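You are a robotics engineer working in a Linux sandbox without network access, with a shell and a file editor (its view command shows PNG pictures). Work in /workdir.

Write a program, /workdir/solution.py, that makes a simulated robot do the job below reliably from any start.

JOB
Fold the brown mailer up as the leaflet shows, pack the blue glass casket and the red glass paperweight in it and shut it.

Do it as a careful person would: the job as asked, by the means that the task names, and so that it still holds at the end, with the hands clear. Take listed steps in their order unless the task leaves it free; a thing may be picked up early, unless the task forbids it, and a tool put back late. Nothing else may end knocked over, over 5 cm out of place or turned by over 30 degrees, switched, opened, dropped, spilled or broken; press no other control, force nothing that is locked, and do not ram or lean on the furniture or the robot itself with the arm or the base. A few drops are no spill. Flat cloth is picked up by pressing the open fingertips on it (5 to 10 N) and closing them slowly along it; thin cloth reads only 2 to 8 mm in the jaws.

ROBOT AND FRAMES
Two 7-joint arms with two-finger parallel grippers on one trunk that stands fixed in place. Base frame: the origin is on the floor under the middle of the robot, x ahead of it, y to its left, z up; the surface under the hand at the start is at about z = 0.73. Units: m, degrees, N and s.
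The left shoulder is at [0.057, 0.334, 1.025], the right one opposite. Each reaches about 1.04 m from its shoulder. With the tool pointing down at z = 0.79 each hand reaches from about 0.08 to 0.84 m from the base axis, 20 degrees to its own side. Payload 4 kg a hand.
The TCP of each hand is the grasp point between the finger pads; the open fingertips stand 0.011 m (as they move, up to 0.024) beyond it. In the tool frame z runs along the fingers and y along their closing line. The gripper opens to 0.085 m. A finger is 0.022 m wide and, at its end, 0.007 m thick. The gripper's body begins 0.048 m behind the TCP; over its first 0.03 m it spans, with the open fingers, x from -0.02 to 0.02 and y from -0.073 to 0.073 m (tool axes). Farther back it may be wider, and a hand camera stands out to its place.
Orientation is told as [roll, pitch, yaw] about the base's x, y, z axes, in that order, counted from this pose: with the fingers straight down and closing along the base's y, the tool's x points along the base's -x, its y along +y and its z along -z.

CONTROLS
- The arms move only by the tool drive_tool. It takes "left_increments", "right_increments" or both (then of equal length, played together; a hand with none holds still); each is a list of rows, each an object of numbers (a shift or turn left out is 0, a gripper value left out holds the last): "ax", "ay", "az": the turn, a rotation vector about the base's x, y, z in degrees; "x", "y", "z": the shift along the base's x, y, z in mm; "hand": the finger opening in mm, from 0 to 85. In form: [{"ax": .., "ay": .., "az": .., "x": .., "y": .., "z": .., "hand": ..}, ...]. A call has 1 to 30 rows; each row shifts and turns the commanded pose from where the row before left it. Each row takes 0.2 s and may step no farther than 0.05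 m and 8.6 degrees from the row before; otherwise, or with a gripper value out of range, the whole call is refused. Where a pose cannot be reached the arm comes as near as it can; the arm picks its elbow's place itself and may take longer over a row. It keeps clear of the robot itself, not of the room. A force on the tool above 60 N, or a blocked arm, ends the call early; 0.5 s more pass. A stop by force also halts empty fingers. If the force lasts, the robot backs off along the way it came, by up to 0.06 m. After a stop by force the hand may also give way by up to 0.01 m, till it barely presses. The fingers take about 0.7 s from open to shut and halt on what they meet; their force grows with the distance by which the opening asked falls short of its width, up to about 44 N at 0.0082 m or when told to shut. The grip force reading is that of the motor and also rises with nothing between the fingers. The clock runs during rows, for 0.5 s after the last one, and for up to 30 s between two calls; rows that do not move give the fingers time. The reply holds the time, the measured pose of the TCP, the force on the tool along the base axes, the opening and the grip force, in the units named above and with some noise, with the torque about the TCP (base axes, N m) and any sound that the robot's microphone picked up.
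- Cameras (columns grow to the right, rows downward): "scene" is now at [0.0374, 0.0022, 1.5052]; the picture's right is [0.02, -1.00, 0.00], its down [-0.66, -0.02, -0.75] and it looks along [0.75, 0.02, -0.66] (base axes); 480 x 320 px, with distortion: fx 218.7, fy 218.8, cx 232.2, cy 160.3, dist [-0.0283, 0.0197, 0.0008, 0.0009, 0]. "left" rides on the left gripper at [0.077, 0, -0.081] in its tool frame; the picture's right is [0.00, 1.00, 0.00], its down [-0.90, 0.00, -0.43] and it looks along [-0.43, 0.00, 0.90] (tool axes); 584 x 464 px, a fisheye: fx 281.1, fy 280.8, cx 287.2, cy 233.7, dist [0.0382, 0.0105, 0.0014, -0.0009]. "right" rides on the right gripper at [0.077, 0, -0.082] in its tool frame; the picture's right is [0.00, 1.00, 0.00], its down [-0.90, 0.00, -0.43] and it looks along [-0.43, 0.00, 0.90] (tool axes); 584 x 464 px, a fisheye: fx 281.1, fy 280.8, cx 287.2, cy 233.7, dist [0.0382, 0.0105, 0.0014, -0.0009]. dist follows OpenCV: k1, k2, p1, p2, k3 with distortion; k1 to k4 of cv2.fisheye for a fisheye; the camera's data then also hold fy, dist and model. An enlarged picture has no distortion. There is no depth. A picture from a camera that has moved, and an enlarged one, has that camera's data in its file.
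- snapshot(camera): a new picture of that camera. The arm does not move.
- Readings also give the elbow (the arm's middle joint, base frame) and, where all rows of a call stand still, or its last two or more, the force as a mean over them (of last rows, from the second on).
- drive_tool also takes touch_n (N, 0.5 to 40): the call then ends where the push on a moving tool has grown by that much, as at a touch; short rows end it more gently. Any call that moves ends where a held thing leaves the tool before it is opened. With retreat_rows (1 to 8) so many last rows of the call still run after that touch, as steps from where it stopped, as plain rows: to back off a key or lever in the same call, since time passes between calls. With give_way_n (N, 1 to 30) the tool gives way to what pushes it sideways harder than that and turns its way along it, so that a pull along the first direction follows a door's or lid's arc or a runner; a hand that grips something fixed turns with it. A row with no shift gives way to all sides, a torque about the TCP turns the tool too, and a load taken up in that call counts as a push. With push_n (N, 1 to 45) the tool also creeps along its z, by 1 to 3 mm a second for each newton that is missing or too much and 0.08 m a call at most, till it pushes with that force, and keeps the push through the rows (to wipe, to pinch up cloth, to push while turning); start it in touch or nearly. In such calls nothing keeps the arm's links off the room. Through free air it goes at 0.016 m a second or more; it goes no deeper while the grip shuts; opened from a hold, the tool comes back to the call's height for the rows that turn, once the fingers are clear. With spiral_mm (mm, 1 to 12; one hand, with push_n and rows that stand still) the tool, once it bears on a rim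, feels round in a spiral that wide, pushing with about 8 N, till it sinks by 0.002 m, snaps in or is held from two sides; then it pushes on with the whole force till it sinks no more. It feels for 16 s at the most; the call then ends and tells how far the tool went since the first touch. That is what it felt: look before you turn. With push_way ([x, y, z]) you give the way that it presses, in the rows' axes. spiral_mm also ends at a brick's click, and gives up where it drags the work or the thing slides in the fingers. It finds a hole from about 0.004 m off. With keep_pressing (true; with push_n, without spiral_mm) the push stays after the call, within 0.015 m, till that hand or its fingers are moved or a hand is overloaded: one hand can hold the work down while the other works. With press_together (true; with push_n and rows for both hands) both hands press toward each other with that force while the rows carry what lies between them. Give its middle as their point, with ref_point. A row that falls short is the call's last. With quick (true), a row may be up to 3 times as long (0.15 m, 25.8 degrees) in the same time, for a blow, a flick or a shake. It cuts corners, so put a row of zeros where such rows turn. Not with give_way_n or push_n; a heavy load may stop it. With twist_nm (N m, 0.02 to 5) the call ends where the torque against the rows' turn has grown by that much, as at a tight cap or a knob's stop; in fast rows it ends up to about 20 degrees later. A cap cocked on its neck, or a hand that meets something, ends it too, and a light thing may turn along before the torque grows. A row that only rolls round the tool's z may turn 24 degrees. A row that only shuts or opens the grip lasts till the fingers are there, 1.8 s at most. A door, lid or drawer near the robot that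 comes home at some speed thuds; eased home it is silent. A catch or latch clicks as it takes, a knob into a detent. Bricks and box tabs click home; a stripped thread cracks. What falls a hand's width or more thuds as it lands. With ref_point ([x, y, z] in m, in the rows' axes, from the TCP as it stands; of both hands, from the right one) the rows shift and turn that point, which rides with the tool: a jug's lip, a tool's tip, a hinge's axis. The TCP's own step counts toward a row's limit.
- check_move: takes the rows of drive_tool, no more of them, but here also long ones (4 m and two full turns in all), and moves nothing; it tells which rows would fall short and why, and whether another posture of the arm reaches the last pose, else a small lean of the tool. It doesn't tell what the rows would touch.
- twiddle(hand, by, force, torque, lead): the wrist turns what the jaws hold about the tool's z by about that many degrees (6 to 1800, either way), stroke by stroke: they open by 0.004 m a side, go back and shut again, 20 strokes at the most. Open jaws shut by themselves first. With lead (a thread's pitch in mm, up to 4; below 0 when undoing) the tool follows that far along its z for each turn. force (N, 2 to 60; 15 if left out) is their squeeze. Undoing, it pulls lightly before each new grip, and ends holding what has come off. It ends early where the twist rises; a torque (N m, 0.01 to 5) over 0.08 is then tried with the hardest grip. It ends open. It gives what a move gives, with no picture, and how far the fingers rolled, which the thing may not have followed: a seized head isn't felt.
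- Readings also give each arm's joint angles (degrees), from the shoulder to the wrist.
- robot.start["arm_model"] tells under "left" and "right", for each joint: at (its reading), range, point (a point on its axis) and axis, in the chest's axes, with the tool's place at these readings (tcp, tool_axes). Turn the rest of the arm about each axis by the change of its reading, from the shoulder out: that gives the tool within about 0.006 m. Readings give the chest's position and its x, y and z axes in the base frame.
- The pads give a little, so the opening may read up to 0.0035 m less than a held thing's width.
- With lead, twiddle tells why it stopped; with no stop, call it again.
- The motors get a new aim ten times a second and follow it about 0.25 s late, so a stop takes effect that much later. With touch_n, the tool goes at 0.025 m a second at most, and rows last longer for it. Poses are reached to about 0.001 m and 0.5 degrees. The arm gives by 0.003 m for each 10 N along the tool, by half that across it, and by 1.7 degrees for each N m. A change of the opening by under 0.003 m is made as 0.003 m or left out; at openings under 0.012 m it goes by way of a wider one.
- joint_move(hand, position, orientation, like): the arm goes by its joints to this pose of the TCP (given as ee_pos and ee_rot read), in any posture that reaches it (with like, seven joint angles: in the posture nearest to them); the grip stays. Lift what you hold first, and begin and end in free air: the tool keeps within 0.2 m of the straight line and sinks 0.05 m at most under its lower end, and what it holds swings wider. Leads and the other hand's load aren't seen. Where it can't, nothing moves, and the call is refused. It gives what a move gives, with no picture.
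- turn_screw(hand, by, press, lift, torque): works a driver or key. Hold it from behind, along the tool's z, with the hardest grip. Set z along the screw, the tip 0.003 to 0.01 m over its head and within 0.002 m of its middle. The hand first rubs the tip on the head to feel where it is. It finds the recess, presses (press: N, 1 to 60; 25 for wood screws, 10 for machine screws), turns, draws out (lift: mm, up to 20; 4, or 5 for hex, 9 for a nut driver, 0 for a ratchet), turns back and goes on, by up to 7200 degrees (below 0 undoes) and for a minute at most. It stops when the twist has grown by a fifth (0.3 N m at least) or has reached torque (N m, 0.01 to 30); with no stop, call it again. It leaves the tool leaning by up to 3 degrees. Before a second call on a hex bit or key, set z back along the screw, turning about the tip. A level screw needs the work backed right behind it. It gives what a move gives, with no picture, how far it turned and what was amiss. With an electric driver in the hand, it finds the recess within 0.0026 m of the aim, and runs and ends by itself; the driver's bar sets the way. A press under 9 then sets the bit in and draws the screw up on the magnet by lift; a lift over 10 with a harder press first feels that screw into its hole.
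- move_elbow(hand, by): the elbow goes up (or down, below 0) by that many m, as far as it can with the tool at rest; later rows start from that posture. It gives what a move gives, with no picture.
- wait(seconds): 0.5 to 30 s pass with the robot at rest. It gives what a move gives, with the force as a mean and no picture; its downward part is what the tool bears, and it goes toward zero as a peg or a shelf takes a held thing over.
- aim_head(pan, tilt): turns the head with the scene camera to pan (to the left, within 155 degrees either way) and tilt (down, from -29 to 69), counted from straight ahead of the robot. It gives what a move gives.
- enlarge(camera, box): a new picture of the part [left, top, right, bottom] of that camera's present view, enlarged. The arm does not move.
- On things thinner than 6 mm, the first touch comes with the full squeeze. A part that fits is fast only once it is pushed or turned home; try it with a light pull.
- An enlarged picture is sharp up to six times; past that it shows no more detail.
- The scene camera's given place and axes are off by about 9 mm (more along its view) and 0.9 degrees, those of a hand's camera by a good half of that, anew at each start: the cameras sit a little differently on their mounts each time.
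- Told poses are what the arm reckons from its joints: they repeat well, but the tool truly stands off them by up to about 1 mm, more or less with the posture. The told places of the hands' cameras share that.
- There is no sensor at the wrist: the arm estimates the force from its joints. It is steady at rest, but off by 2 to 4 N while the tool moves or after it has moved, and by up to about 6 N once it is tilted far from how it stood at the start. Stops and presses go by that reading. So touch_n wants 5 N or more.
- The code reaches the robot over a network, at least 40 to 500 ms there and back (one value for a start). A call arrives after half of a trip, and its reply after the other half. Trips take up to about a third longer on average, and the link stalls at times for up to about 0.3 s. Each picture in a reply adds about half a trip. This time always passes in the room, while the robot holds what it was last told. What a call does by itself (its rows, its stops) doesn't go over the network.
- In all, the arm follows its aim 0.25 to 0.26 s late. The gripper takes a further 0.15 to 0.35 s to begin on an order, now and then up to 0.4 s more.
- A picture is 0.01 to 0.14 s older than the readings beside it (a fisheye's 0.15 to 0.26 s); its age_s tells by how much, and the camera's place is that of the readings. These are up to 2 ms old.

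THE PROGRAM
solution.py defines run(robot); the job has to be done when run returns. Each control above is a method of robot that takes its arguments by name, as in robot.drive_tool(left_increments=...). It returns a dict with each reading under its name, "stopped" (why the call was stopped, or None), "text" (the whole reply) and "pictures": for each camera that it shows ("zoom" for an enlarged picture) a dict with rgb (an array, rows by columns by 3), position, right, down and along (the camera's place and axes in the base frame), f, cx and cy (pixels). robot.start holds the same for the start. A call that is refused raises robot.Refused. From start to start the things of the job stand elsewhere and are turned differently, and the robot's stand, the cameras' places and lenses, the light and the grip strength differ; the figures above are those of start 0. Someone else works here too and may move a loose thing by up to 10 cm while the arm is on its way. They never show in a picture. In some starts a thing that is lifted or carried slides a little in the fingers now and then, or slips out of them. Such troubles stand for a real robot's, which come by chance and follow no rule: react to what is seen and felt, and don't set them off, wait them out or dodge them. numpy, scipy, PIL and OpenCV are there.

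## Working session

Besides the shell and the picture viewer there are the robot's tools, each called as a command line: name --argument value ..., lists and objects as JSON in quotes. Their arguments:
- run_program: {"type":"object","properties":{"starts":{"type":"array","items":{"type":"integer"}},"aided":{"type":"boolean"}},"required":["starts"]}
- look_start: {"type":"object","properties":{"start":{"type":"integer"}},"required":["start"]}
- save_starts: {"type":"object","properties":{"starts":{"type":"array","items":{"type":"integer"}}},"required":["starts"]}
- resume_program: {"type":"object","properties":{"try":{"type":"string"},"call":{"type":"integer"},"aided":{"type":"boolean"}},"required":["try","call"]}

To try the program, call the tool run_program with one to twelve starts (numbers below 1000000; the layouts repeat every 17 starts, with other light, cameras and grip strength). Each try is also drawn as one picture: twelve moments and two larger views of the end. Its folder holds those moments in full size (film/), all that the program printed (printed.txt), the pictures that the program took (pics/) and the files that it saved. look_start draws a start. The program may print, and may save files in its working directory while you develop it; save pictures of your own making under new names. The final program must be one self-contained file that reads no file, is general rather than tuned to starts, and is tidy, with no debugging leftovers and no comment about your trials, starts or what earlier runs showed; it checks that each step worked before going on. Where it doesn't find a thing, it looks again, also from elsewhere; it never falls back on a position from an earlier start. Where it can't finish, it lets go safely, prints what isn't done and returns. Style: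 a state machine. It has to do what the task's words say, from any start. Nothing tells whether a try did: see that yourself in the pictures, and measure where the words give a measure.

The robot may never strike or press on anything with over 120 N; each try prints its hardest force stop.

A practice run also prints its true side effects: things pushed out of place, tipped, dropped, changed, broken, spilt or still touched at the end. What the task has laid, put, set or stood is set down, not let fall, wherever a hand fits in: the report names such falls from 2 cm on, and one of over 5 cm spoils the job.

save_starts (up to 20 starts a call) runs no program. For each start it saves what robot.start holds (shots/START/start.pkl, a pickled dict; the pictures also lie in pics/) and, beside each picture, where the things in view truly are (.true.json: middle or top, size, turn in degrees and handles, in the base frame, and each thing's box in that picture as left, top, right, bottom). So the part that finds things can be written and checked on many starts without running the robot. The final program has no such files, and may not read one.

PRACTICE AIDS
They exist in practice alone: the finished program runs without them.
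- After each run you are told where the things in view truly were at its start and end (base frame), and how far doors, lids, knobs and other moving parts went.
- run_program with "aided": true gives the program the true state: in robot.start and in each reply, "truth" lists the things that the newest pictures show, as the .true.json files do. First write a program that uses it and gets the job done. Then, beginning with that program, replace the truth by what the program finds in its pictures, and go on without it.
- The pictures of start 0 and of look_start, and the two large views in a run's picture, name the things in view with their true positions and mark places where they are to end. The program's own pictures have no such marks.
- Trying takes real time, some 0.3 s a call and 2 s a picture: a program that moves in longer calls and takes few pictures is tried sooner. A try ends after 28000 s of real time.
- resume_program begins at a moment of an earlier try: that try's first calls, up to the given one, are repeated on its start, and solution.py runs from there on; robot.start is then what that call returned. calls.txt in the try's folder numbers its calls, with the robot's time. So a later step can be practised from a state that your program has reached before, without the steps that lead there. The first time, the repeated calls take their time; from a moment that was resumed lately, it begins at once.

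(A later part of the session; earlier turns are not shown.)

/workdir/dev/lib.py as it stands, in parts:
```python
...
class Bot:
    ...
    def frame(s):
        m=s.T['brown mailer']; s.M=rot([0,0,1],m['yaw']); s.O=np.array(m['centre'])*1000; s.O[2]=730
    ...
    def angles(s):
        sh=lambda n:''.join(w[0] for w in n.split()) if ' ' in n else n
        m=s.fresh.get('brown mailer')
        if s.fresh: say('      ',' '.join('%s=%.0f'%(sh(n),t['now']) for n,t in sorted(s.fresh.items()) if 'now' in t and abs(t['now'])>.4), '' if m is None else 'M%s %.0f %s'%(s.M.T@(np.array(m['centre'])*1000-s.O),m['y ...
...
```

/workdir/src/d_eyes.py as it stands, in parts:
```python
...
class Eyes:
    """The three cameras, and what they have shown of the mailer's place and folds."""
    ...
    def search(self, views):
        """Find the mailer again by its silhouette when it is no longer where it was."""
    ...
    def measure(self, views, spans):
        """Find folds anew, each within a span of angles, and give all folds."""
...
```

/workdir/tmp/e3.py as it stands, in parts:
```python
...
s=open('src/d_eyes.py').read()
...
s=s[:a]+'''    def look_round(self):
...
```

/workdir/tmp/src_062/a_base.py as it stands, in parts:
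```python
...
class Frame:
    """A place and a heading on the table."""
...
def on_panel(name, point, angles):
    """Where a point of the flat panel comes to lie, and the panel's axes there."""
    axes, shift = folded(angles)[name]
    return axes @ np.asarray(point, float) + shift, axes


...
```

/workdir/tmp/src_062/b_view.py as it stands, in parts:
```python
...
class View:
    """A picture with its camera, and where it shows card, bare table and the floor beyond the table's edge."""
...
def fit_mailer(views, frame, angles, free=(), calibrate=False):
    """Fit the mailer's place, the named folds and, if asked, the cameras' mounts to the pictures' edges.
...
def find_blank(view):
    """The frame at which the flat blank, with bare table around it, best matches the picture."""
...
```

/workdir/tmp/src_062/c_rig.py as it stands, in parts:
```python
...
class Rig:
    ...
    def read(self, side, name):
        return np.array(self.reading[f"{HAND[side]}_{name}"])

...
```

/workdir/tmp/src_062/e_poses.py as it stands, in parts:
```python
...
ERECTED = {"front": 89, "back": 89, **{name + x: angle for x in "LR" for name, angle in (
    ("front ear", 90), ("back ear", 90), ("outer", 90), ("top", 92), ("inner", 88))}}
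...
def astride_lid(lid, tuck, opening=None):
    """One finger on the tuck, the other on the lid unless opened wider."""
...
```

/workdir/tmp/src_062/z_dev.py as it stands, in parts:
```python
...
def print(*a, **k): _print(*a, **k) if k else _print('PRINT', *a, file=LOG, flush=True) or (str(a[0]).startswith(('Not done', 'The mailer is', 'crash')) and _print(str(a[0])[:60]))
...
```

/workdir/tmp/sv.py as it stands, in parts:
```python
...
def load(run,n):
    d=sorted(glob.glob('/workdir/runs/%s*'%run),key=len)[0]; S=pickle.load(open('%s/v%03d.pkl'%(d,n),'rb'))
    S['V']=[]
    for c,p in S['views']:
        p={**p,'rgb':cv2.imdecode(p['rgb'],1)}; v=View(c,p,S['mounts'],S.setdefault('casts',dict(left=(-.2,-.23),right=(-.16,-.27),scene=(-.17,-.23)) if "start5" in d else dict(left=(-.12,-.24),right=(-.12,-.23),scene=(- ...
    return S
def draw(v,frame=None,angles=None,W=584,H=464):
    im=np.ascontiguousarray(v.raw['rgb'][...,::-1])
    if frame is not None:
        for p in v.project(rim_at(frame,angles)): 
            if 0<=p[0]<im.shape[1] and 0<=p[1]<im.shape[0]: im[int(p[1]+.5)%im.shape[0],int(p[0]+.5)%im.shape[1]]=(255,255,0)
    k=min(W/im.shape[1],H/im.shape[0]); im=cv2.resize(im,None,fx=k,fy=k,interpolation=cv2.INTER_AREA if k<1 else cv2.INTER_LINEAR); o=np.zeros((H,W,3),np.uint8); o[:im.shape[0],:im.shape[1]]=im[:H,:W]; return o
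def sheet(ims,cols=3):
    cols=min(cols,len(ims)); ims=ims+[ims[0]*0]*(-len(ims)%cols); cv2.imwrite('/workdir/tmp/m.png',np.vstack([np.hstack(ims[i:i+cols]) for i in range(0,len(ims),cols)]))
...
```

```bash
cd /workdir && ls runs/062_start110 | head; cat runs/062_start110/printed.txt; sed -n 676,730p runs/062_start110/calls.txt | cut -c1-200; ls runs/062_start110/pics | grep png | tr '\n' ' '
```

```text
calls.txt
film
film.png
pics
printed.txt
solution.py
shut the lid: the lid did not stay shut
shut the lid: the lid did not stay shut
shut the lid: the lid did not stay shut
shut the lid: the lid did not stay shut
Not done: shut the lid
676 1429.3 s drive_tool
677 1430.5 s wait
678 1430.7 s snapshot
679 1431.0 s enlarge
680 1431.3 s snapshot
681 1436.4 s drive_tool
682 1438.8 s drive_tool
683 1441.1 s drive_tool
684 1442.8 s drive_tool
685 1445.3 s drive_tool
686 1448.3 s drive_tool
687 1454.0 s wait
688 1456.5 s drive_tool
689 1457.7 s drive_tool
690 1461.6 s drive_tool
691 1462.6 s move_elbow
692 1463.8 s wait
693 1464.0 s snapshot
694 1467.1 s drive_tool
695 1467.3 s enlarge
696 1467.7 s snapshot
697 1472.1 s drive_tool
698 1473.3 s move_elbow
699 1474.5 s wait
700 1474.6 s snapshot
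701 1477.8 s drive_tool
702 1478.0 s enlarge
703 1480.1 s drive_tool
704 1481.8 s joint_move
705 1482.7 s drive_tool
706 1487.5 s drive_tool
707 1488.7 s wait
708 1488.9 s snapshot
709 1489.2 s enlarge
710 1489.6 s snapshot
711 1494.9 s drive_tool
712 1496.6 s drive_tool
713 1498.9 s drive_tool
714 1500.5 s drive_tool
715 1503.0 s drive_tool
716 1505.3 s drive_tool
717 1511.0 s wait
718 1513.5 s drive_tool
719 1514.6 s drive_tool
720 1518.8 s drive_tool
721 1520.6 s move_elbow
722 1521.8 s wait
723 1522.0 s snapshot
724 1524.6 s drive_tool
725 1524.8 s enlarge
726 1525.2 s snapshot
727 1529.1 s drive_tool
728 1530.3 s wait
729 1530.7 s snapshot
730 1533.8 s drive_tool
000_left.png 000_right.png 000_scene.png 006_scene.png 010_left.png 015_left.png 019_left.png 024_right.png 028_right.png 033_right.png 036_scene.png 037_zoom.png 041_left.png 043_right.png 044_zoom.png 055_zoom.png 059_left.png 064_left.png 069_left.png 074_right.png 078_right.png 083_right.png 085_scene.png 086_zoom.png 087_zoom.png 090_right.png 091_zoom.png 099_left.png 100_zoom.png 118_left.png 120_zoom.png 126_right.png 127_zoom.png 135_left.png 136_zoom.png 154_left.png 156_zoom.png 160_left.png 161_zoom.png 170_right.png 171_zoom.png 186_left.png 190_left.png 192_zoom.png 196_right.png 197_zoom.png 203_left.png 204_zoom.png 212_left.png 213_zoom.png 217_left.png 218_zoom.png 230_left.png 232_zoom.png 236_left.png 237_zoom.png 250_left.png 254_zoom.png 257_right.png 258_zoom.png 264_left.png 265_zoom.png 273_left.png 274_zoom.png 288_left.png 290_zoom.png 293_left.png 294_zoom.png 302_right.png 303_zoom.png 312_right.png 313_zoom.png 327_left.png 329_zoom.png 332_left.png 333_zoom.png 340_right.png 341_zoom.png 352_right.png 353_zoom.png 367_left.png 369_zoom.png 373_left.png 374_zoom.png 380_right.png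 381_zoom.png 391_right.png 392_zoom.png 397_right.png 398_zoom.png 404_right.png 405_zoom.png 411_right.png 412_zoom.png 445_left.png 447_zoom.png 450_right.png 451_zoom.png 459_left.png 460_zoom.png 469_left.png 470_zoom.png 475_left.png 476_zoom.png 483_left.png 484_zoom.png 489_left.png 490_zoom.png 513_left.png 515_zoom.png 516_scene.png 521_right.png 522_zoom.png 523_scene.png 533_left.png 535_zoom.png 536_scene.png 539_right.png 542_right.png 545_right.png 553_right.png 554_zoom.png 555_scene.png 565_left.png 567_zoom.png 568_scene.png 571_scene.png 574_right.png 577_right.png 580_right.png 588_right.png 589_zoom.png 590_scene.png 600_left.png 602_zoom.png 606_left.png 607_zoom.png 611_right.png 612_zoom.png 613_scene.png 622_right.png 623_zoom.png 624_scene.png 628_left.png 629_zoom.png 630_scene.png 634_right.png 635_zoom.png 636_scene.png 649_left.png 651_zoom.png 656_right.png 657_zoom.png 658_scene.png 662_left.png 663_zoom.png 677_left.png 679_zoom.png 684_right.png 685_zoom.png 686_scene.png 691_left.png 692_zoom.png 716_left.png 718_zoom.png 721_left.png 723_zoom.png 732_left.png 733_zoom.png 734_scene.png 747_left.png 749_zoom.png 750_scene.png 754_left.png 756_zoom.png 762_left.png 763_zoom.png 764_scene.png 777_left.png 779_zoom.png 780_scene.png 783_left.png 785_zoom.png 791_left.png 792_zoom.png 793_scene.png 806_left.png 808_zoom.png 809_scene.png 813_left.png 815_zoom.png 
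```

```bash
cd /workdir && sed -n '/STATE fold the left wing/,$p' runs/063_start110/log.txt | cut -c1-200
```

```text
STATE fold the left wing call 589 try 1
  grab_wall:1171 1246 r[175 -55 158] F[0 -2 -1] w36 e93 q-35/25/48/85 
  grab_wall:1171 1248 r[83 -61 153] F[0 -1 1] w36 e3 q-35/48/51/98 
  grab_wall:1171 1250 ELBOW r[83 -61 153] F[0 -2 2] w36 e3 q-11/31/43/111 
SEE 66 grab_wall:1171 at [485.8 166.  -80.8] moved [ 1.2 -0.7 -0.1] err [-0.2 -1.   0.2] n=256 q=0.81 
  grab_wall:1172 1254 r[85 -24 48] F[-1 -2 1] w10 e0 q-7/37/30/106 
  fold_wing:1687 1258 l[-184 82 140] F[1 0 0] w0 e1 q0/-52/93/52 
SEE 67 fold_wing:1687 at [485.1 165.8 -80.7] moved [-0.7 -0.1  0.2] err [-0.9 -0.2  0.3] n=253 q=0.99 
  fold_wing:1688 1261 l[-113 83 120] F[2 0 -1] w0 e1 q-3/-47/98/47 
  fold_wing:1689 1266 l[-39 31 118] F[1 -2 1] w0 e0 q-11/-90/62/98 wL=150
  fold_wing:1690 1270 
  fold_wing:1692 1273 l[-174 25 138] F[2 0 0] w0 e1 q-2/-58/80/73 wL=87
  release_wall:1177 1275 r[135 -55 132] F[0 -3 0] w37 e1 q-12/34/36/111 tR=90
  release_wall:1178 1282 r[226 -50 157] F[1 -2 0] w37 e15 q22/-23/52/-14 
  release_wall:1178 1285 r[241 -50 161] F[1 -2 -1] w37 e1 q40/-35/61/-77 
  release_wall:1178 1286 ELBOW r[242 -50 160] F[0 -3 0] w37 e2 q16/-21/56/-89 
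  fold_wing:1696 1291 l[-240 -52 160] F[1 -1 1] w0 e2 q31/-23/53/-58 
  fold_wing:1696 1292 ELBOW l[-240 -51 160] F[1 0 0] w0 e2 q31/-23/53/-58 
  check_wing_in:1700 1293 l[-241 -52 215] F[1 -1 0] w0 e1 q33/-17/62/-65 
  check_wing_in:1700 1298 l[-21 -70 216] F[1 0 2] w0 e1 q5/6/51/-41 
  check_wing_in:1700 1302 l[-298 -70 214] F[2 -1 2] w0 e2 q27/-4/46/17 
  check_wing_in:1700 1303 ELBOW l[-298 -70 214] F[2 0 2] w0 e2 q27/-4/46/17 
SEE 68 check_wing_in:1700 at [485.4 164.9 -80.9] moved [ 0.3 -0.9 -0.2] err [-0.6 -1.1  0.1] n=341 q=0.95 wL=87/87
STATE shut the lid call 617 try 1
  grab_wall:1171 1310 r[177 -54 157] F[1 -3 -1] w37 e95 q-37/26/48/84 
  grab_wall:1171 1313 r[86 -61 153] F[0 -3 0] w37 e2 q-37/49/51/97 
  grab_wall:1171 1315 ELBOW r[86 -61 153] F[1 -1 1] w37 e2 q-17/35/44/107 
SEE 69 grab_wall:1171 at [486.9 164.4 -82.1] moved [ 1.5 -0.5 -1.3] err [ 0.9 -1.6 -1.1] n=246 q=0.84 
  grab_wall:1172 1319 r[85 -24 47] F[0 -2 0] w10 e1 q-11/42/33/100 iR=90
  shut_lid:1709 1321 l[-299 -79 280] F[1 0 1] w0 e1 q26/0/60/13 
  shut_lid:1710 1326 l[-1 68 262] F[1 -1 1] w70 e2 q18/-9/77/-108 
SEE 70 shut_lid:1710 at [487.3 164.2 -81.2] moved [ 0.4 -0.2  0.9] err [-0.7 -0.8  0.8] n=268 q=0.92 
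  shut_lid:1711 1331 l[0 37 169] F[0 0 4] w43 e2 q17/-10/61/-108 li=4 tu=102
  shut_lid:1714 1333 l[0 19 159] F[2 1 5] w42 e1 q17/-10/58/-109 ba=91 li=13 tu=105
  release_wall:1177 1336 r[135 -55 133] F[0 -3 2] w37 e1 q-16/37/37/108 
  release_wall:1178 1342 r[226 -50 156] F[-1 -2 -1] w37 e15 q17/-20/52/-17 
  release_wall:1178 1345 r[241 -49 160] F[1 -3 -1] w37 e1 q34/-31/60/-81 
  release_wall:1178 1346 ELBOW r[241 -49 160] F[1 -2 -1] w36 e1 q29/-29/58/-83 
  shut_lid:1716 1349 l[0 -12 125] F[1 -1 6] w44 e2 q21/-5/34/-118 li=37 tu=110
  shut_lid:1718 1351 l[0 -14 117] F[1 -2 5] w44 e2 q22/-3/28/-120 li=42 tu=114 wR=88
  shut_lid:1719 1353 l[1 -24 90] F[1 -2 5] w44 e2 q27/-1/15/-127 li=65 tu=106 wL=89
  shut_lid:1723 1354 l[1 -26 83] F[3 0 4] w47 e1 q27/-1/13/-127 li=71 tu=104
  shut_lid:1724 1358 l[1 -42 89] F[1 0 1] w76 e1 q12/-10/40/-112 li=73
  shut_lid:1725 1360 l[1 -43 67] F[0 0 7] w77 e3 q11/-11/36/-112 li=91 tu=88
  shut_lid:1726 1366 
  shut_lid:1727 1368 l[1 -46 131] F[1 -1 0] w76 e1 q14/-8/47/-114 
  check_shut:1731 1369 l[1 -46 214] F[2 0 1] w76 e1 q15/-6/61/-116 
  check_shut:1731 1373 l[-19 -70 215] F[0 1 1] w76 e1 q1/7/48/-41 
  check_shut:1731 1378 l[-298 -69 215] F[2 0 0] w76 e2 q20/-5/45/18 
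SEE 71 check_shut:1731 at [486.2 163.2 -81.3] moved [-1.1 -1.  -0.1] err [-2.8 -0.8  0.7] n=241 q=0.81 li=90/91
  withdraw:1205 1379 l[-299 -69 260] F[1 0 1] w76 e1 q20/-2/54/15 
  withdraw:1205 1382 JM l[-385 -28 255] F[2 0 1] w76 e96 q-22/7/67/24 
  withdraw:1205 1384 r[255 -48 239] F[1 -4 0] w37 e1 q31/-24/70/-87 
  withdraw:1205 1384 r[255 -48 260] F[0 -3 -1] w36 e1 q31/-23/73/-88 
  withdraw:1205 1390 JM r[541 -190 247] F[1 -1 0] w37 e316 q9/0/64/13 
PRINT The mailer is folded, packed and shut.
```

```bash
cd /workdir && cat runs/062_start110/pics/684_right.json | head -c 700; cat > tmp/re110.py <<'E'
import json,sys,glob
exec(open('/workdir/tmp/sv.py').read().split("if __name__")[0])
D='/workdir/runs/062_start110/pics/'
mounts={c:np.zeros(6) for c in ('scene','left','right')}; casts={}
def V(n):
    f=glob.glob(D+'%03d_*.png'%n)[0]; p=json.load(open(f[:-4]+'.json')); p['rgb']=cv2.imread(f)[...,::-1].copy()
    c=f[:-4].split('_')[-1]; v=View('scene' if c=='zoom' else c,p,mounts,casts); v.raw=p; return v
def cal(ns,z):
    vs=[V(n) for n in ns]; fr=fit_mailer(vs,find_blank(vs[0]),{},calibrate=True).frame
    vs.append(V(z)); fr=fit_mailer(vs,fr,{},calibrate=True).frame; print(fr.place,mounts); return fr
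V(6); cal([10,15,19,24,28,33,36],37); cal([59,64,69,74,78,83,85],86)
pickle.dump((mounts,casts),open('/workdir/tmp/m110.pkl','wb'))
E
python3 tmp/re110.py
```

```text
{"position": [0.3277, 0.0589, 0.9553], "right": [-0.1471, 0.9892, 0.0018], "down": [0.6946, 0.102, 0.7121], "along": [0.7042, 0.1059, -0.7021], "f": 281.1, "cx": 287.2, "cy": 233.7, "fy": 280.8, "dist": [0.0382, 0.0105, 0.0014, -0.0009], "model": "fisheye", "age_s": 0.176}[593.7 280.3 -56.9] {'scene': array([ 3.4,  9.2, -5.9,  0.5,  0.7, -0.3]), 'left': array([  0.4,  -2.7, -10.4,   0.2,   0.4,  -0.5]), 'right': array([ 4.5, -0.6,  2.9,  0.4, -0.5, -0. ])}
[488.4 211.2 -84.2] {'scene': array([ 1.6,  8.5, -5.5,  0.5,  0.8, -0.1]), 'left': array([  0. ,  -3.9, -10.5,   0. ,   0.4,  -0.3]), 'right': array([ 5.7, -0.3,  2.6,  0.4, -0.7,  0.1])}
```

```bash
cd /workdir && cat > tmp/re110b.py <<'E'
src=open('/workdir/tmp/re110.py').read().split("V(6);")[0]; exec(src)
exec(open('/workdir/src/e_poses.py').read())
m,c=pickle.load(open('/workdir/tmp/m110.pkl','rb')); mounts.update(m); casts.update(c)
class R: pass
rig=R(); E=Eyes(rig); E.mounts=mounts; E.casts=casts
A={**ERECTED,'tuck':55,'wingR':87,'wingL':87}
fr=Frame(486,165,-81); ims=[]
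for ns in ([677,679],[684,685],[691,692]):
    vs=[V(n) for n in ns]
    f=fit_mailer(vs,fr,A); print(ns,f.frame.place,f.points,f.share)
    if ns[0]==684:
        v3=vs+[V(686)]; rig.frame=fr; E.angles=A; s=E.search(v3); g=fit_mailer(v3,s,A); print('search',s.place,g.frame.place,g.points,g.share)
        f=max(f,g,key=lambda fit: fit.share*min(fit.points,40))
    fr=f.frame; ims+=[draw(v,fr,A) for v in vs]
sheet([ims[0],ims[2],ims[4],ims[1],ims[3],ims[5]])
E
python3 tmp/re110b.py
```

```text
[677, 679] [481.4 167.3 -81.4] 325 0.9180790960451978
[684, 685] [483.8 167.1 -82.5] 176 0.6666666666666666
search [484.4 167.3 -81.4] [483.7 167.7 -82.7] 306 0.7574257425742574
[691, 692] [483.5 167.7 -82. ] 248 0.9253731343283582
```

View /workdir/tmp/m.png

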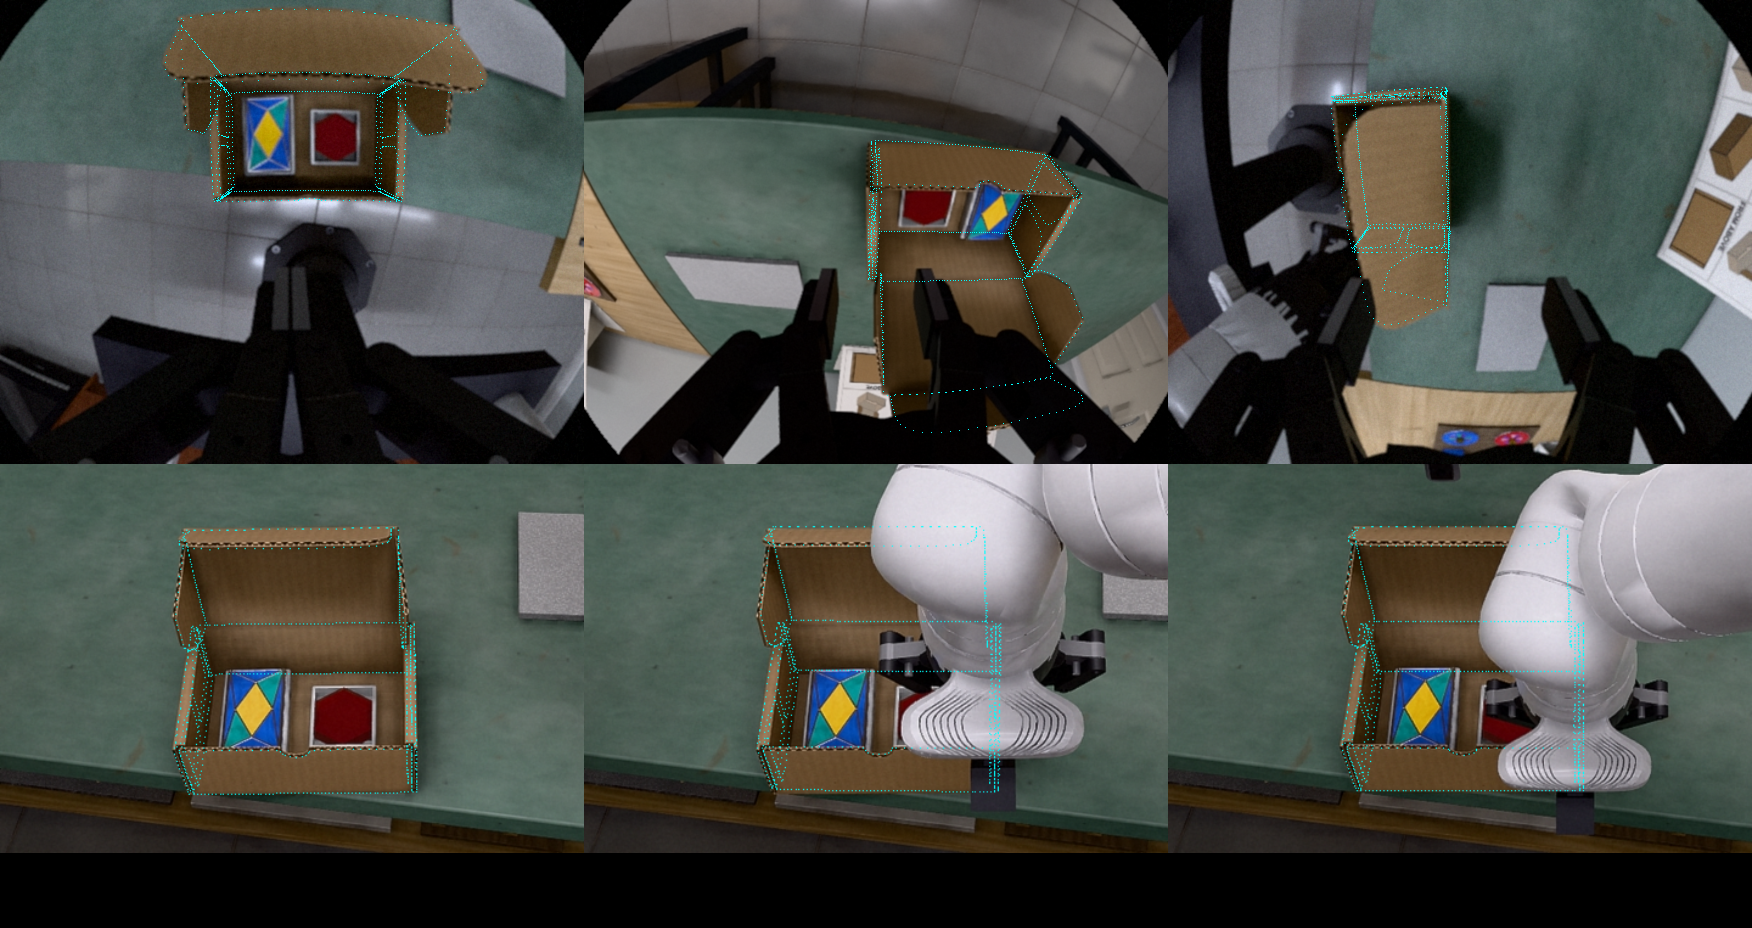

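```bash
cd /workdir && cat > tmp/re110c.py <<'E'
src=open('/workdir/tmp/re110.py').read().split("V(6);")[0]; exec(src)
exec(open('/workdir/src/e_poses.py').read())
m,c=pickle.load(open('/workdir/tmp/m110.pkl','rb')); mounts.update(m); casts.update(c)
A={**ERECTED,'tuck':55,'wingR':87,'wingL':87,'lid':58}
fr=Frame(483.5,167.7,-82); ims=[]
for ns in ([716,718],[732,733],[747,749]):
    vs=[V(n) for n in ns]
    f=fit_mailer(vs,fr,A,('lid','tuck')); print(ns,f.frame.place,f.points,f.share,f.angles['lid'],f.angles['tuck'])
    fr=f.frame; ims+=[draw(v,fr,f.angles) for v in vs]
sheet([ims[0],ims[2],ims[4],ims[1],ims[3],ims[5]])
E
python3 tmp/re110c.py; sed -n 700,735p runs/062_start110/calls.txt | tr '\n' ';'; for r in runs/060_start* runs/063_start*; do echo $r $(grep -E "shut_lid" $r/log.txt | grep -v SEE| sed -n '5,10p' | sed -E 's/.*l\[([^]]*)\] F\[([^]]*)\] w([0-9]+) e[0-9]+ q[^ ]*/| \2 w\3/' | cut -c1-40); done
```

```text
[716, 718] [490.  168.6 -82.7] 277 0.8993506493506493 59.40418812641682 51.775594892952405
[732, 733] [489.8 168.3 -82.5] 223 0.8050541516245487 59.01098493831501 54.50135346650495
[747, 749] [507.6 171.2 -82.5] 292 0.8795180722891566 60.29236158611919 52.05189258446109
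700 1474.6 s snapshot;701 1477.8 s drive_tool;702 1478.0 s enlarge;703 1480.1 s drive_tool;704 1481.8 s joint_move;705 1482.7 s drive_tool;706 1487.5 s drive_tool;707 1488.7 s wait;708 1488.9 s snapshot;709 1489.2 s enlarge;710 1489.6 s snapshot;711 1494.9 s drive_tool;712 1496.6 s drive_tool;713 1498.9 s drive_tool;714 1500.5 s drive_tool;715 1503.0 s drive_tool;716 1505.3 s drive_tool;717 1511.0 s wait;718 1513.5 s drive_tool;719 1514.6 s drive_tool;720 1518.8 s drive_tool;721 1520.6 s move_elbow;722 1521.8 s wait;723 1522.0 s snapshot;724 1524.6 s drive_tool;725 1524.8 s enlarge;726 1525.2 s snapshot;727 1529.1 s drive_tool;728 1530.3 s wait;729 1530.7 s snapshot;730 1533.8 s drive_tool;731 1534.0 s enlarge;732 1535.2 s drive_tool;733 1537.4 s joint_move;734 1539.0 s drive_tool;735 1543.9 s drive_tool;runs/060_start34 | -2 2 1 w46 li=35 tu=112 wL=88 | -2 0 5 w45 li=41 tu=114 wR=88 | -1 -1 5 w44 li=64 tu=110 | -1 0 3 w47 li=70 tu=104 | -2 2 1 w77 li=72 | -4 0 4 w78 li=91 tu=88 wL=89
runs/060_start35 | 0 1 3 w46 li=35 tu=112 | 0 2 0 w45 li=40 tu=116 wR=88 STOP stop | 1 0 3 w45 | -1 0 1 w45 li=56 tu=108 wL=88 STOP sto | 0 -2 4 w46 li=64 tu=106 | 0 2 3 w48 li=70 tu=104
runs/060_start36 | 1 0 4 w45 li=36 tu=111 wR=88 | 2 0 5 w45 li=41 tu=115 wL=88 | -1 -2 4 w42 li=65 tu=111 | 0 0 4 w47 li=70 tu=104 | 0 1 2 w77 li=74 | 0 0 7 w77 li=91 tu=88
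runs/060_start37 | 0 0 2 w37 li=38 tu=120 wL=88 | 0 -1 4 w46 li=40 tu=115 | 3 -1 4 w44 li=64 tu=112 | 0 0 3 w48 li=70 tu=104 | 0 -1 -3 w76 li=72 | 0 0 5 w78 li=91 tu=88 wR=89
runs/060_start38 | -1 0 4 w44 li=36 tu=114 wR=88 | 0 -2 4 w44 li=41 tu=118 | 0 -3 4 w44 li=64 tu=111 | 1 0 3 w47 li=70 tu=104 | 1 -1 -1 w76 li=72 | 0 1 5 w78 li=91 tu=88
runs/060_start39 | -1 4 3 w45 li=36 tu=113 | 1 3 3 w44 li=41 tu=114 STOP stopped in | 0 2 6 w45 | -1 0 3 w45 li=62 | -1 1 3 w48 li=70 tu=106 wR=89 | -1 2 1 w77 li=73 tu=103
runs/060_start40 | 0 1 2 w46 li=34 tu=115 | 0 -1 4 w46 li=39 tu=117 | 1 -4 3 w44 li=64 tu=113 | -2 1 2 w47 li=71 tu=103 wL=89 | -1 0 0 w76 | 0 2 7 w77 li=91 tu=88
runs/060_start41 | 1 0 4 w44 li=36 tu=114 | 1 -2 4 w44 li=41 tu=117 wL=88 wR=88 | 3 -2 4 w44 li=63 tu=112 | 2 -1 4 w48 li=70 tu=104 | 1 0 1 w76 li=72 | -1 0 6 w77 li=91 tu=88
runs/060_start46 | -2 0 -1 w45 li=37 tu=112 wR=88 | 0 -1 3 w44 li=42 tu=115 wL=88 | -1 -2 3 w43 li=66 tu=111 | -1 0 3 w48 li=71 tu=104 | -1 0 -2 w76 | -2 0 6 w77 li=91 tu=88
runs/060_start47 | 0 -1 4 w44 li=35 tu=113 | 0 -3 3 w46 li=40 tu=115 | 0 1 3 w47 li=61 wR=89 | 1 -1 4 w46 li=69 tu=111 | 2 0 1 w76 tu=104 | 1 -1 5 w78 li=91 tu=88
runs/060_start49 | 1 -2 3 w44 li=38 tu=111 wL=88 | 1 0 3 w45 li=40 tu=115 wR=88 | 1 -2 7 w44 li=63 tu=114 | 2 0 5 w48 li=69 tu=104 | 0 1 1 w76 li=71 | -1 0 8 w77 li=91 tu=88
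runs/060_start50 | -1 -1 3 w45 li=37 tu=108 wL=88 wR=88 | 1 1 1 w46 tu=110 STOP stopped in row 2 | 0 1 3 w46 li=42 | 0 0 2 w44 li=65 tu=105 | -1 2 2 w47 li=72 tu=103 | 1 -1 0 w76
runs/063_start110 | 1 -1 6 w44 li=37 tu=110 | 1 -2 5 w44 li=42 tu=114 wR=88 | 1 -2 5 w44 li=65 tu=106 wL=89 | 3 0 4 w47 li=71 tu=104 | 1 0 1 w76 li=73 | 0 0 7 w77 li=91 tu=88
runs/063_start59 | 0 1 4 w45 li=37 tu=109 wL=88 wR=88 | 1 2 2 w44 li=42 tu=111 STOP stopped in | 2 0 6 w44 | 1 -1 5 w43 li=66 tu=105 | 0 -2 5 w47 li=71 tu=103 | 2 0 0 w76
runs/063_start61 | 0 0 4 w44 li=36 tu=112 stops so far: 1 | -1 -2 5 w44 li=41 tu=116 stops so far: | 2 -1 6 w44 li=64 tu=110 wL=89 stops so | 0 0 7 w47 li=70 tu=104 wR=89 stops so | 0 1 1 w77 li=73 stops so far: 1, the h | 1 -2 7 w77 li=91 tu=88 stops so far: 1
runs/063_start63 | 0 -2 2 w45 li=36 tu=111 wR=88 | 0 -2 4 w45 li=41 tu=115 wL=88 | 0 -3 3 w43 li=64 tu=112 | -1 -1 3 w47 li=70 tu=104 | 0 -1 2 w76 | -1 0 7 w77 li=91 tu=88
runs/063_start65
```

View /workdir/tmp/m.png

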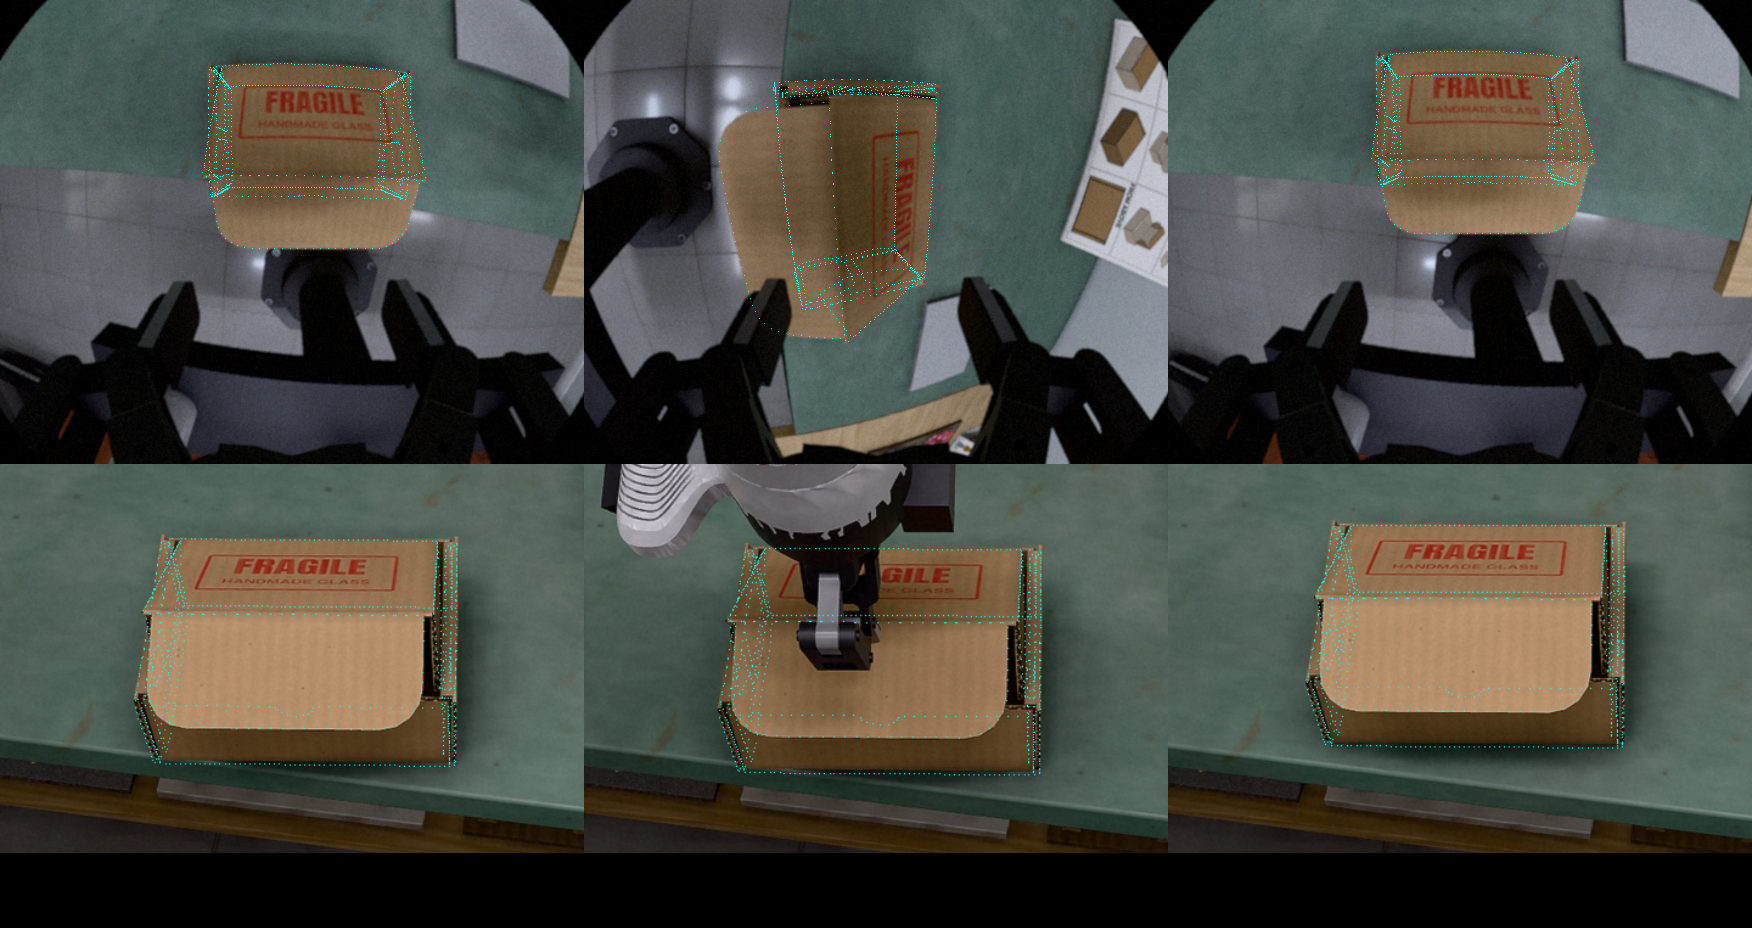

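```bash
cd /workdir
cat > tmp/nip.py <<'E'
exec(open('/workdir/src/geo.py').read())
for t in (108,112,116,121,126,131):
    print(t,[ (l,round(astride_lid(l,t).opening,1),astride_lid(l,t).tip[1:].round().tolist()) for l in (12,30,45,55,60,67,73)])
for t in range(100,131,4):
    for l in np.arange(45,70,.25):
        p,_=on_panel('tuck',[0,295,0],{**ERECTED,'lid':l+1,'tuck':t})
        if p[2]<69.5: print(t,l,'margin',round(p[1]+55,1)); break
E
python3 tmp/nip.py; cat src/geo.py; for r in 060_start35 060_start50 063_start59; do grep shut_lid runs/$r/log.txt | sed -n 5,13p | cut -c1-220; done
```

```text
108 [(12, np.float64(42.3), [19.0, 158.0]), (30, np.float64(44.6), [-3.0, 138.0]), (45, np.float64(46.5), [-17.0, 118.0]), (55, np.float64(45.0), [-23.0, 106.0]), (60, np.float64(46.0), [-25.0, 98.0]), (67, np.float64(46.4), [-26.0, 89.0]), (73, np.float64(47.5), [-26.0, 82.0])]
112 [(12, np.float64(41.4), [20.0, 155.0]), (30, np.float64(43.6), [-2.0, 136.0]), (45, np.float64(45.5), [-15.0, 117.0]), (55, np.float64(44.0), [-21.0, 105.0]), (60, np.float64(45.1), [-23.0, 98.0]), (67, np.float64(45.5), [-24.0, 89.0]), (73, np.float64(46.6), [-24.0, 82.0])]
116 [(12, np.float64(40.3), [21.0, 153.0]), (30, np.float64(42.5), [-0.0, 134.0]), (45, np.float64(44.3), [-13.0, 115.0]), (55, np.float64(42.9), [-19.0, 104.0]), (60, np.float64(43.9), [-21.0, 97.0]), (67, np.float64(44.3), [-22.0, 89.0]), (73, np.float64(45.4), [-23.0, 82.0])]
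121 [(12, np.float64(38.7), [23.0, 150.0]), (30, np.float64(40.7), [2.0, 132.0]), (45, np.float64(42.5), [-10.0, 114.0]), (55, np.float64(41.1), [-17.0, 103.0]), (60, np.float64(42.1), [-18.0, 97.0]), (67, np.float64(42.6), [-21.0, 89.0]), (73, np.float64(43.7), [-21.0, 82.0])]
126 [(12, np.float64(36.7), [24.0, 147.0]), (30, np.float64(38.7), [4.0, 130.0]), (45, np.float64(40.4), [-8.0, 113.0]), (55, np.float64(39.1), [-15.0, 103.0]), (60, np.float64(40.1), [-16.0, 96.0]), (67, np.float64(40.5), [-19.0, 89.0]), (73, np.float64(41.6), [-20.0, 82.0])]
131 [(12, np.float64(34.5), [26.0, 145.0]), (30, np.float64(36.4), [6.0, 129.0]), (45, np.float64(38.0), [-6.0, 112.0]), (55, np.float64(36.8), [-13.0, 102.0]), (60, np.float64(37.7), [-14.0, 96.0]), (67, np.float64(38.2), [-17.0, 89.0]), (73, np.float64(39.2), [-19.0, 82.0])]
100 59.5 margin -4.5
104 58.75 margin -0.6
108 58.0 margin 3.5
112 57.5 margin 7.6
116 57.0 margin 11.7
120 56.75 margin 15.9
124 56.75 margin 20.2
128 56.75 margin 24.4
# clearance tool on the final code
import os; os.environ['S']='5'; os.environ['PLACE']='[]'
exec(open('/workdir/src/mock.py').read())
np.set_printoptions(precision=1,suppress=True,linewidth=200)
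src=open('/workdir/dev/geo.py').read(); ext=tip_length
exec(src[src.index('def _fill'):src.index('PTS=')]); exec(src[src.index('def _box'):src.index('def clear')]); exec(src[src.index('_G='):src.index('A=ARMS')])
PTS={n:_fill(p.corners[:,:2]) for n,p in PANELS.items()}
def clear(pose,ang,skip=(),n=3):
    tip,R,w=pose; T=folded(ang); out=[]
    for nm,P in PTS.items():
        if nm in skip: continue
        q=(P@T[nm][0].T+T[nm][1]-tip)@R*[1,1,-1]
        for k,d in parts(q,w).items(): out.append((round(float(d.min())-1.5),nm,k))
    return sorted(out)[:n]
ARM={h:Arm(Robot(5).start,h) for h in HAND}
def ik(h,p,place=(470,200,-90),q=None):
    rig=Rig.__new__(Rig); rig.frame=Frame(*place); t,R=rig.tcp_of(p); q=ARM[h].solve(HOME_JOINTS[h] if q is None else q,t,R); return q,np.linalg.norm(ARM[h].forward(q)[0]-t)
  shut_lid:1675 1248 l[0 19 159] F[0 -2 6] w42 e1 q11/-8/65/-108 ba=91 li=13 tu=107
  shut_lid:1677 1265 l[1 -10 125] F[0 1 3] w46 e2 q15/-4/39/-114 li=35 tu=112
  shut_lid:1679 1266 l[1 -12 118] F[0 2 0] w45 e2 q16/-3/34/-116 li=40 tu=116 wR=88 STOP stopped in row 5 (left hand): the held thing left the tool; the commanded pose is now the 
  shut_lid:1679 1267 l[1 -13 117] F[1 0 3] w45 e2 q16/-3/34/-116 
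  shut_lid:1680 1269 l[0 -22 101] F[-1 0 1] w45 e12 q20/0/21/-121 li=56 tu=108 wL=88 STOP stopped in row 6 (left hand): the held thing left the tool; the commanded pose is now the 
  shut_lid:1680 1270 l[2 -22 91] F[0 -2 4] w46 e3 q20/-1/20/-120 li=64 tu=106
  shut_lid:1684 1272 l[2 -23 83] F[0 2 3] w48 e3 q20/-1/18/-121 li=70 tu=104
  shut_lid:1685 1274 l[1 -41 90] F[1 0 1] w76 e1 q9/-8/47/-110 li=73
  shut_lid:1686 1276 l[1 -43 67] F[0 0 8] w78 e3 q9/-8/43/-110 li=91 tu=88
  shut_lid:1675 1294 l[0 20 159] F[-1 1 2] w42 e2 q8/-5/59/-114 ba=91 li=13 tu=103
  shut_lid:1677 1310 l[0 -11 125] F[-1 -1 3] w45 e2 q13/1/35/-125 li=37 tu=108 wL=88 wR=88
  shut_lid:1679 1312 l[0 -11 121] F[1 1 1] w46 e6 q14/2/32/-126 tu=110 STOP stopped in row 2 (left hand): the held thing left the tool; the commanded pose is now the 
  shut_lid:1679 1313 l[0 -14 117] F[0 1 3] w46 e1 q14/3/29/-127 li=42
  shut_lid:1680 1315 l[1 -23 90] F[0 0 2] w44 e2 q22/7/16/-136 li=65 tu=105
  shut_lid:1684 1318 l[1 -25 81] F[-1 2 2] w47 e1 q22/7/14/-136 li=72 tu=103
  shut_lid:1685 1320 l[2 -42 89] F[1 -1 0] w76 e2 q4/-3/40/-119 
  shut_lid:1686 1322 l[2 -44 67] F[0 0 4] w77 e3 q4/-4/36/-119 li=91 tu=88
  shut_lid:1687 1328 
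  shut_lid:1714 1339 l[0 19 159] F[0 2 4] w42 e1 q13/-8/57/-110 ba=91 li=14 tu=103
  shut_lid:1716 1356 l[0 -11 125] F[0 1 4] w45 e2 q17/-2/33/-120 li=37 tu=109 wL=88 wR=88
  shut_lid:1718 1358 l[1 -14 118] F[1 2 2] w44 e3 q19/0/28/-123 li=42 tu=111 STOP stopped in row 4 (left hand): the held thing left the tool; the commanded pose is now the 
  shut_lid:1718 1359 l[1 -14 117] F[2 0 6] w44 e2 q19/0/28/-123 
  shut_lid:1719 1361 l[0 -23 90] F[1 -1 5] w43 e1 q25/2/14/-130 li=66 tu=105
  shut_lid:1723 1363 l[0 -25 83] F[0 -2 5] w47 e1 q26/2/12/-131 li=71 tu=103
  shut_lid:1724 1365 l[0 -42 90] F[2 0 0] w76 e1 q9/-7/39/-115 
  shut_lid:1725 1368 l[0 -44 67] F[0 1 7] w76 e2 q9/-7/35/-114 li=92 tu=88
  shut_lid:1726 1373 
```

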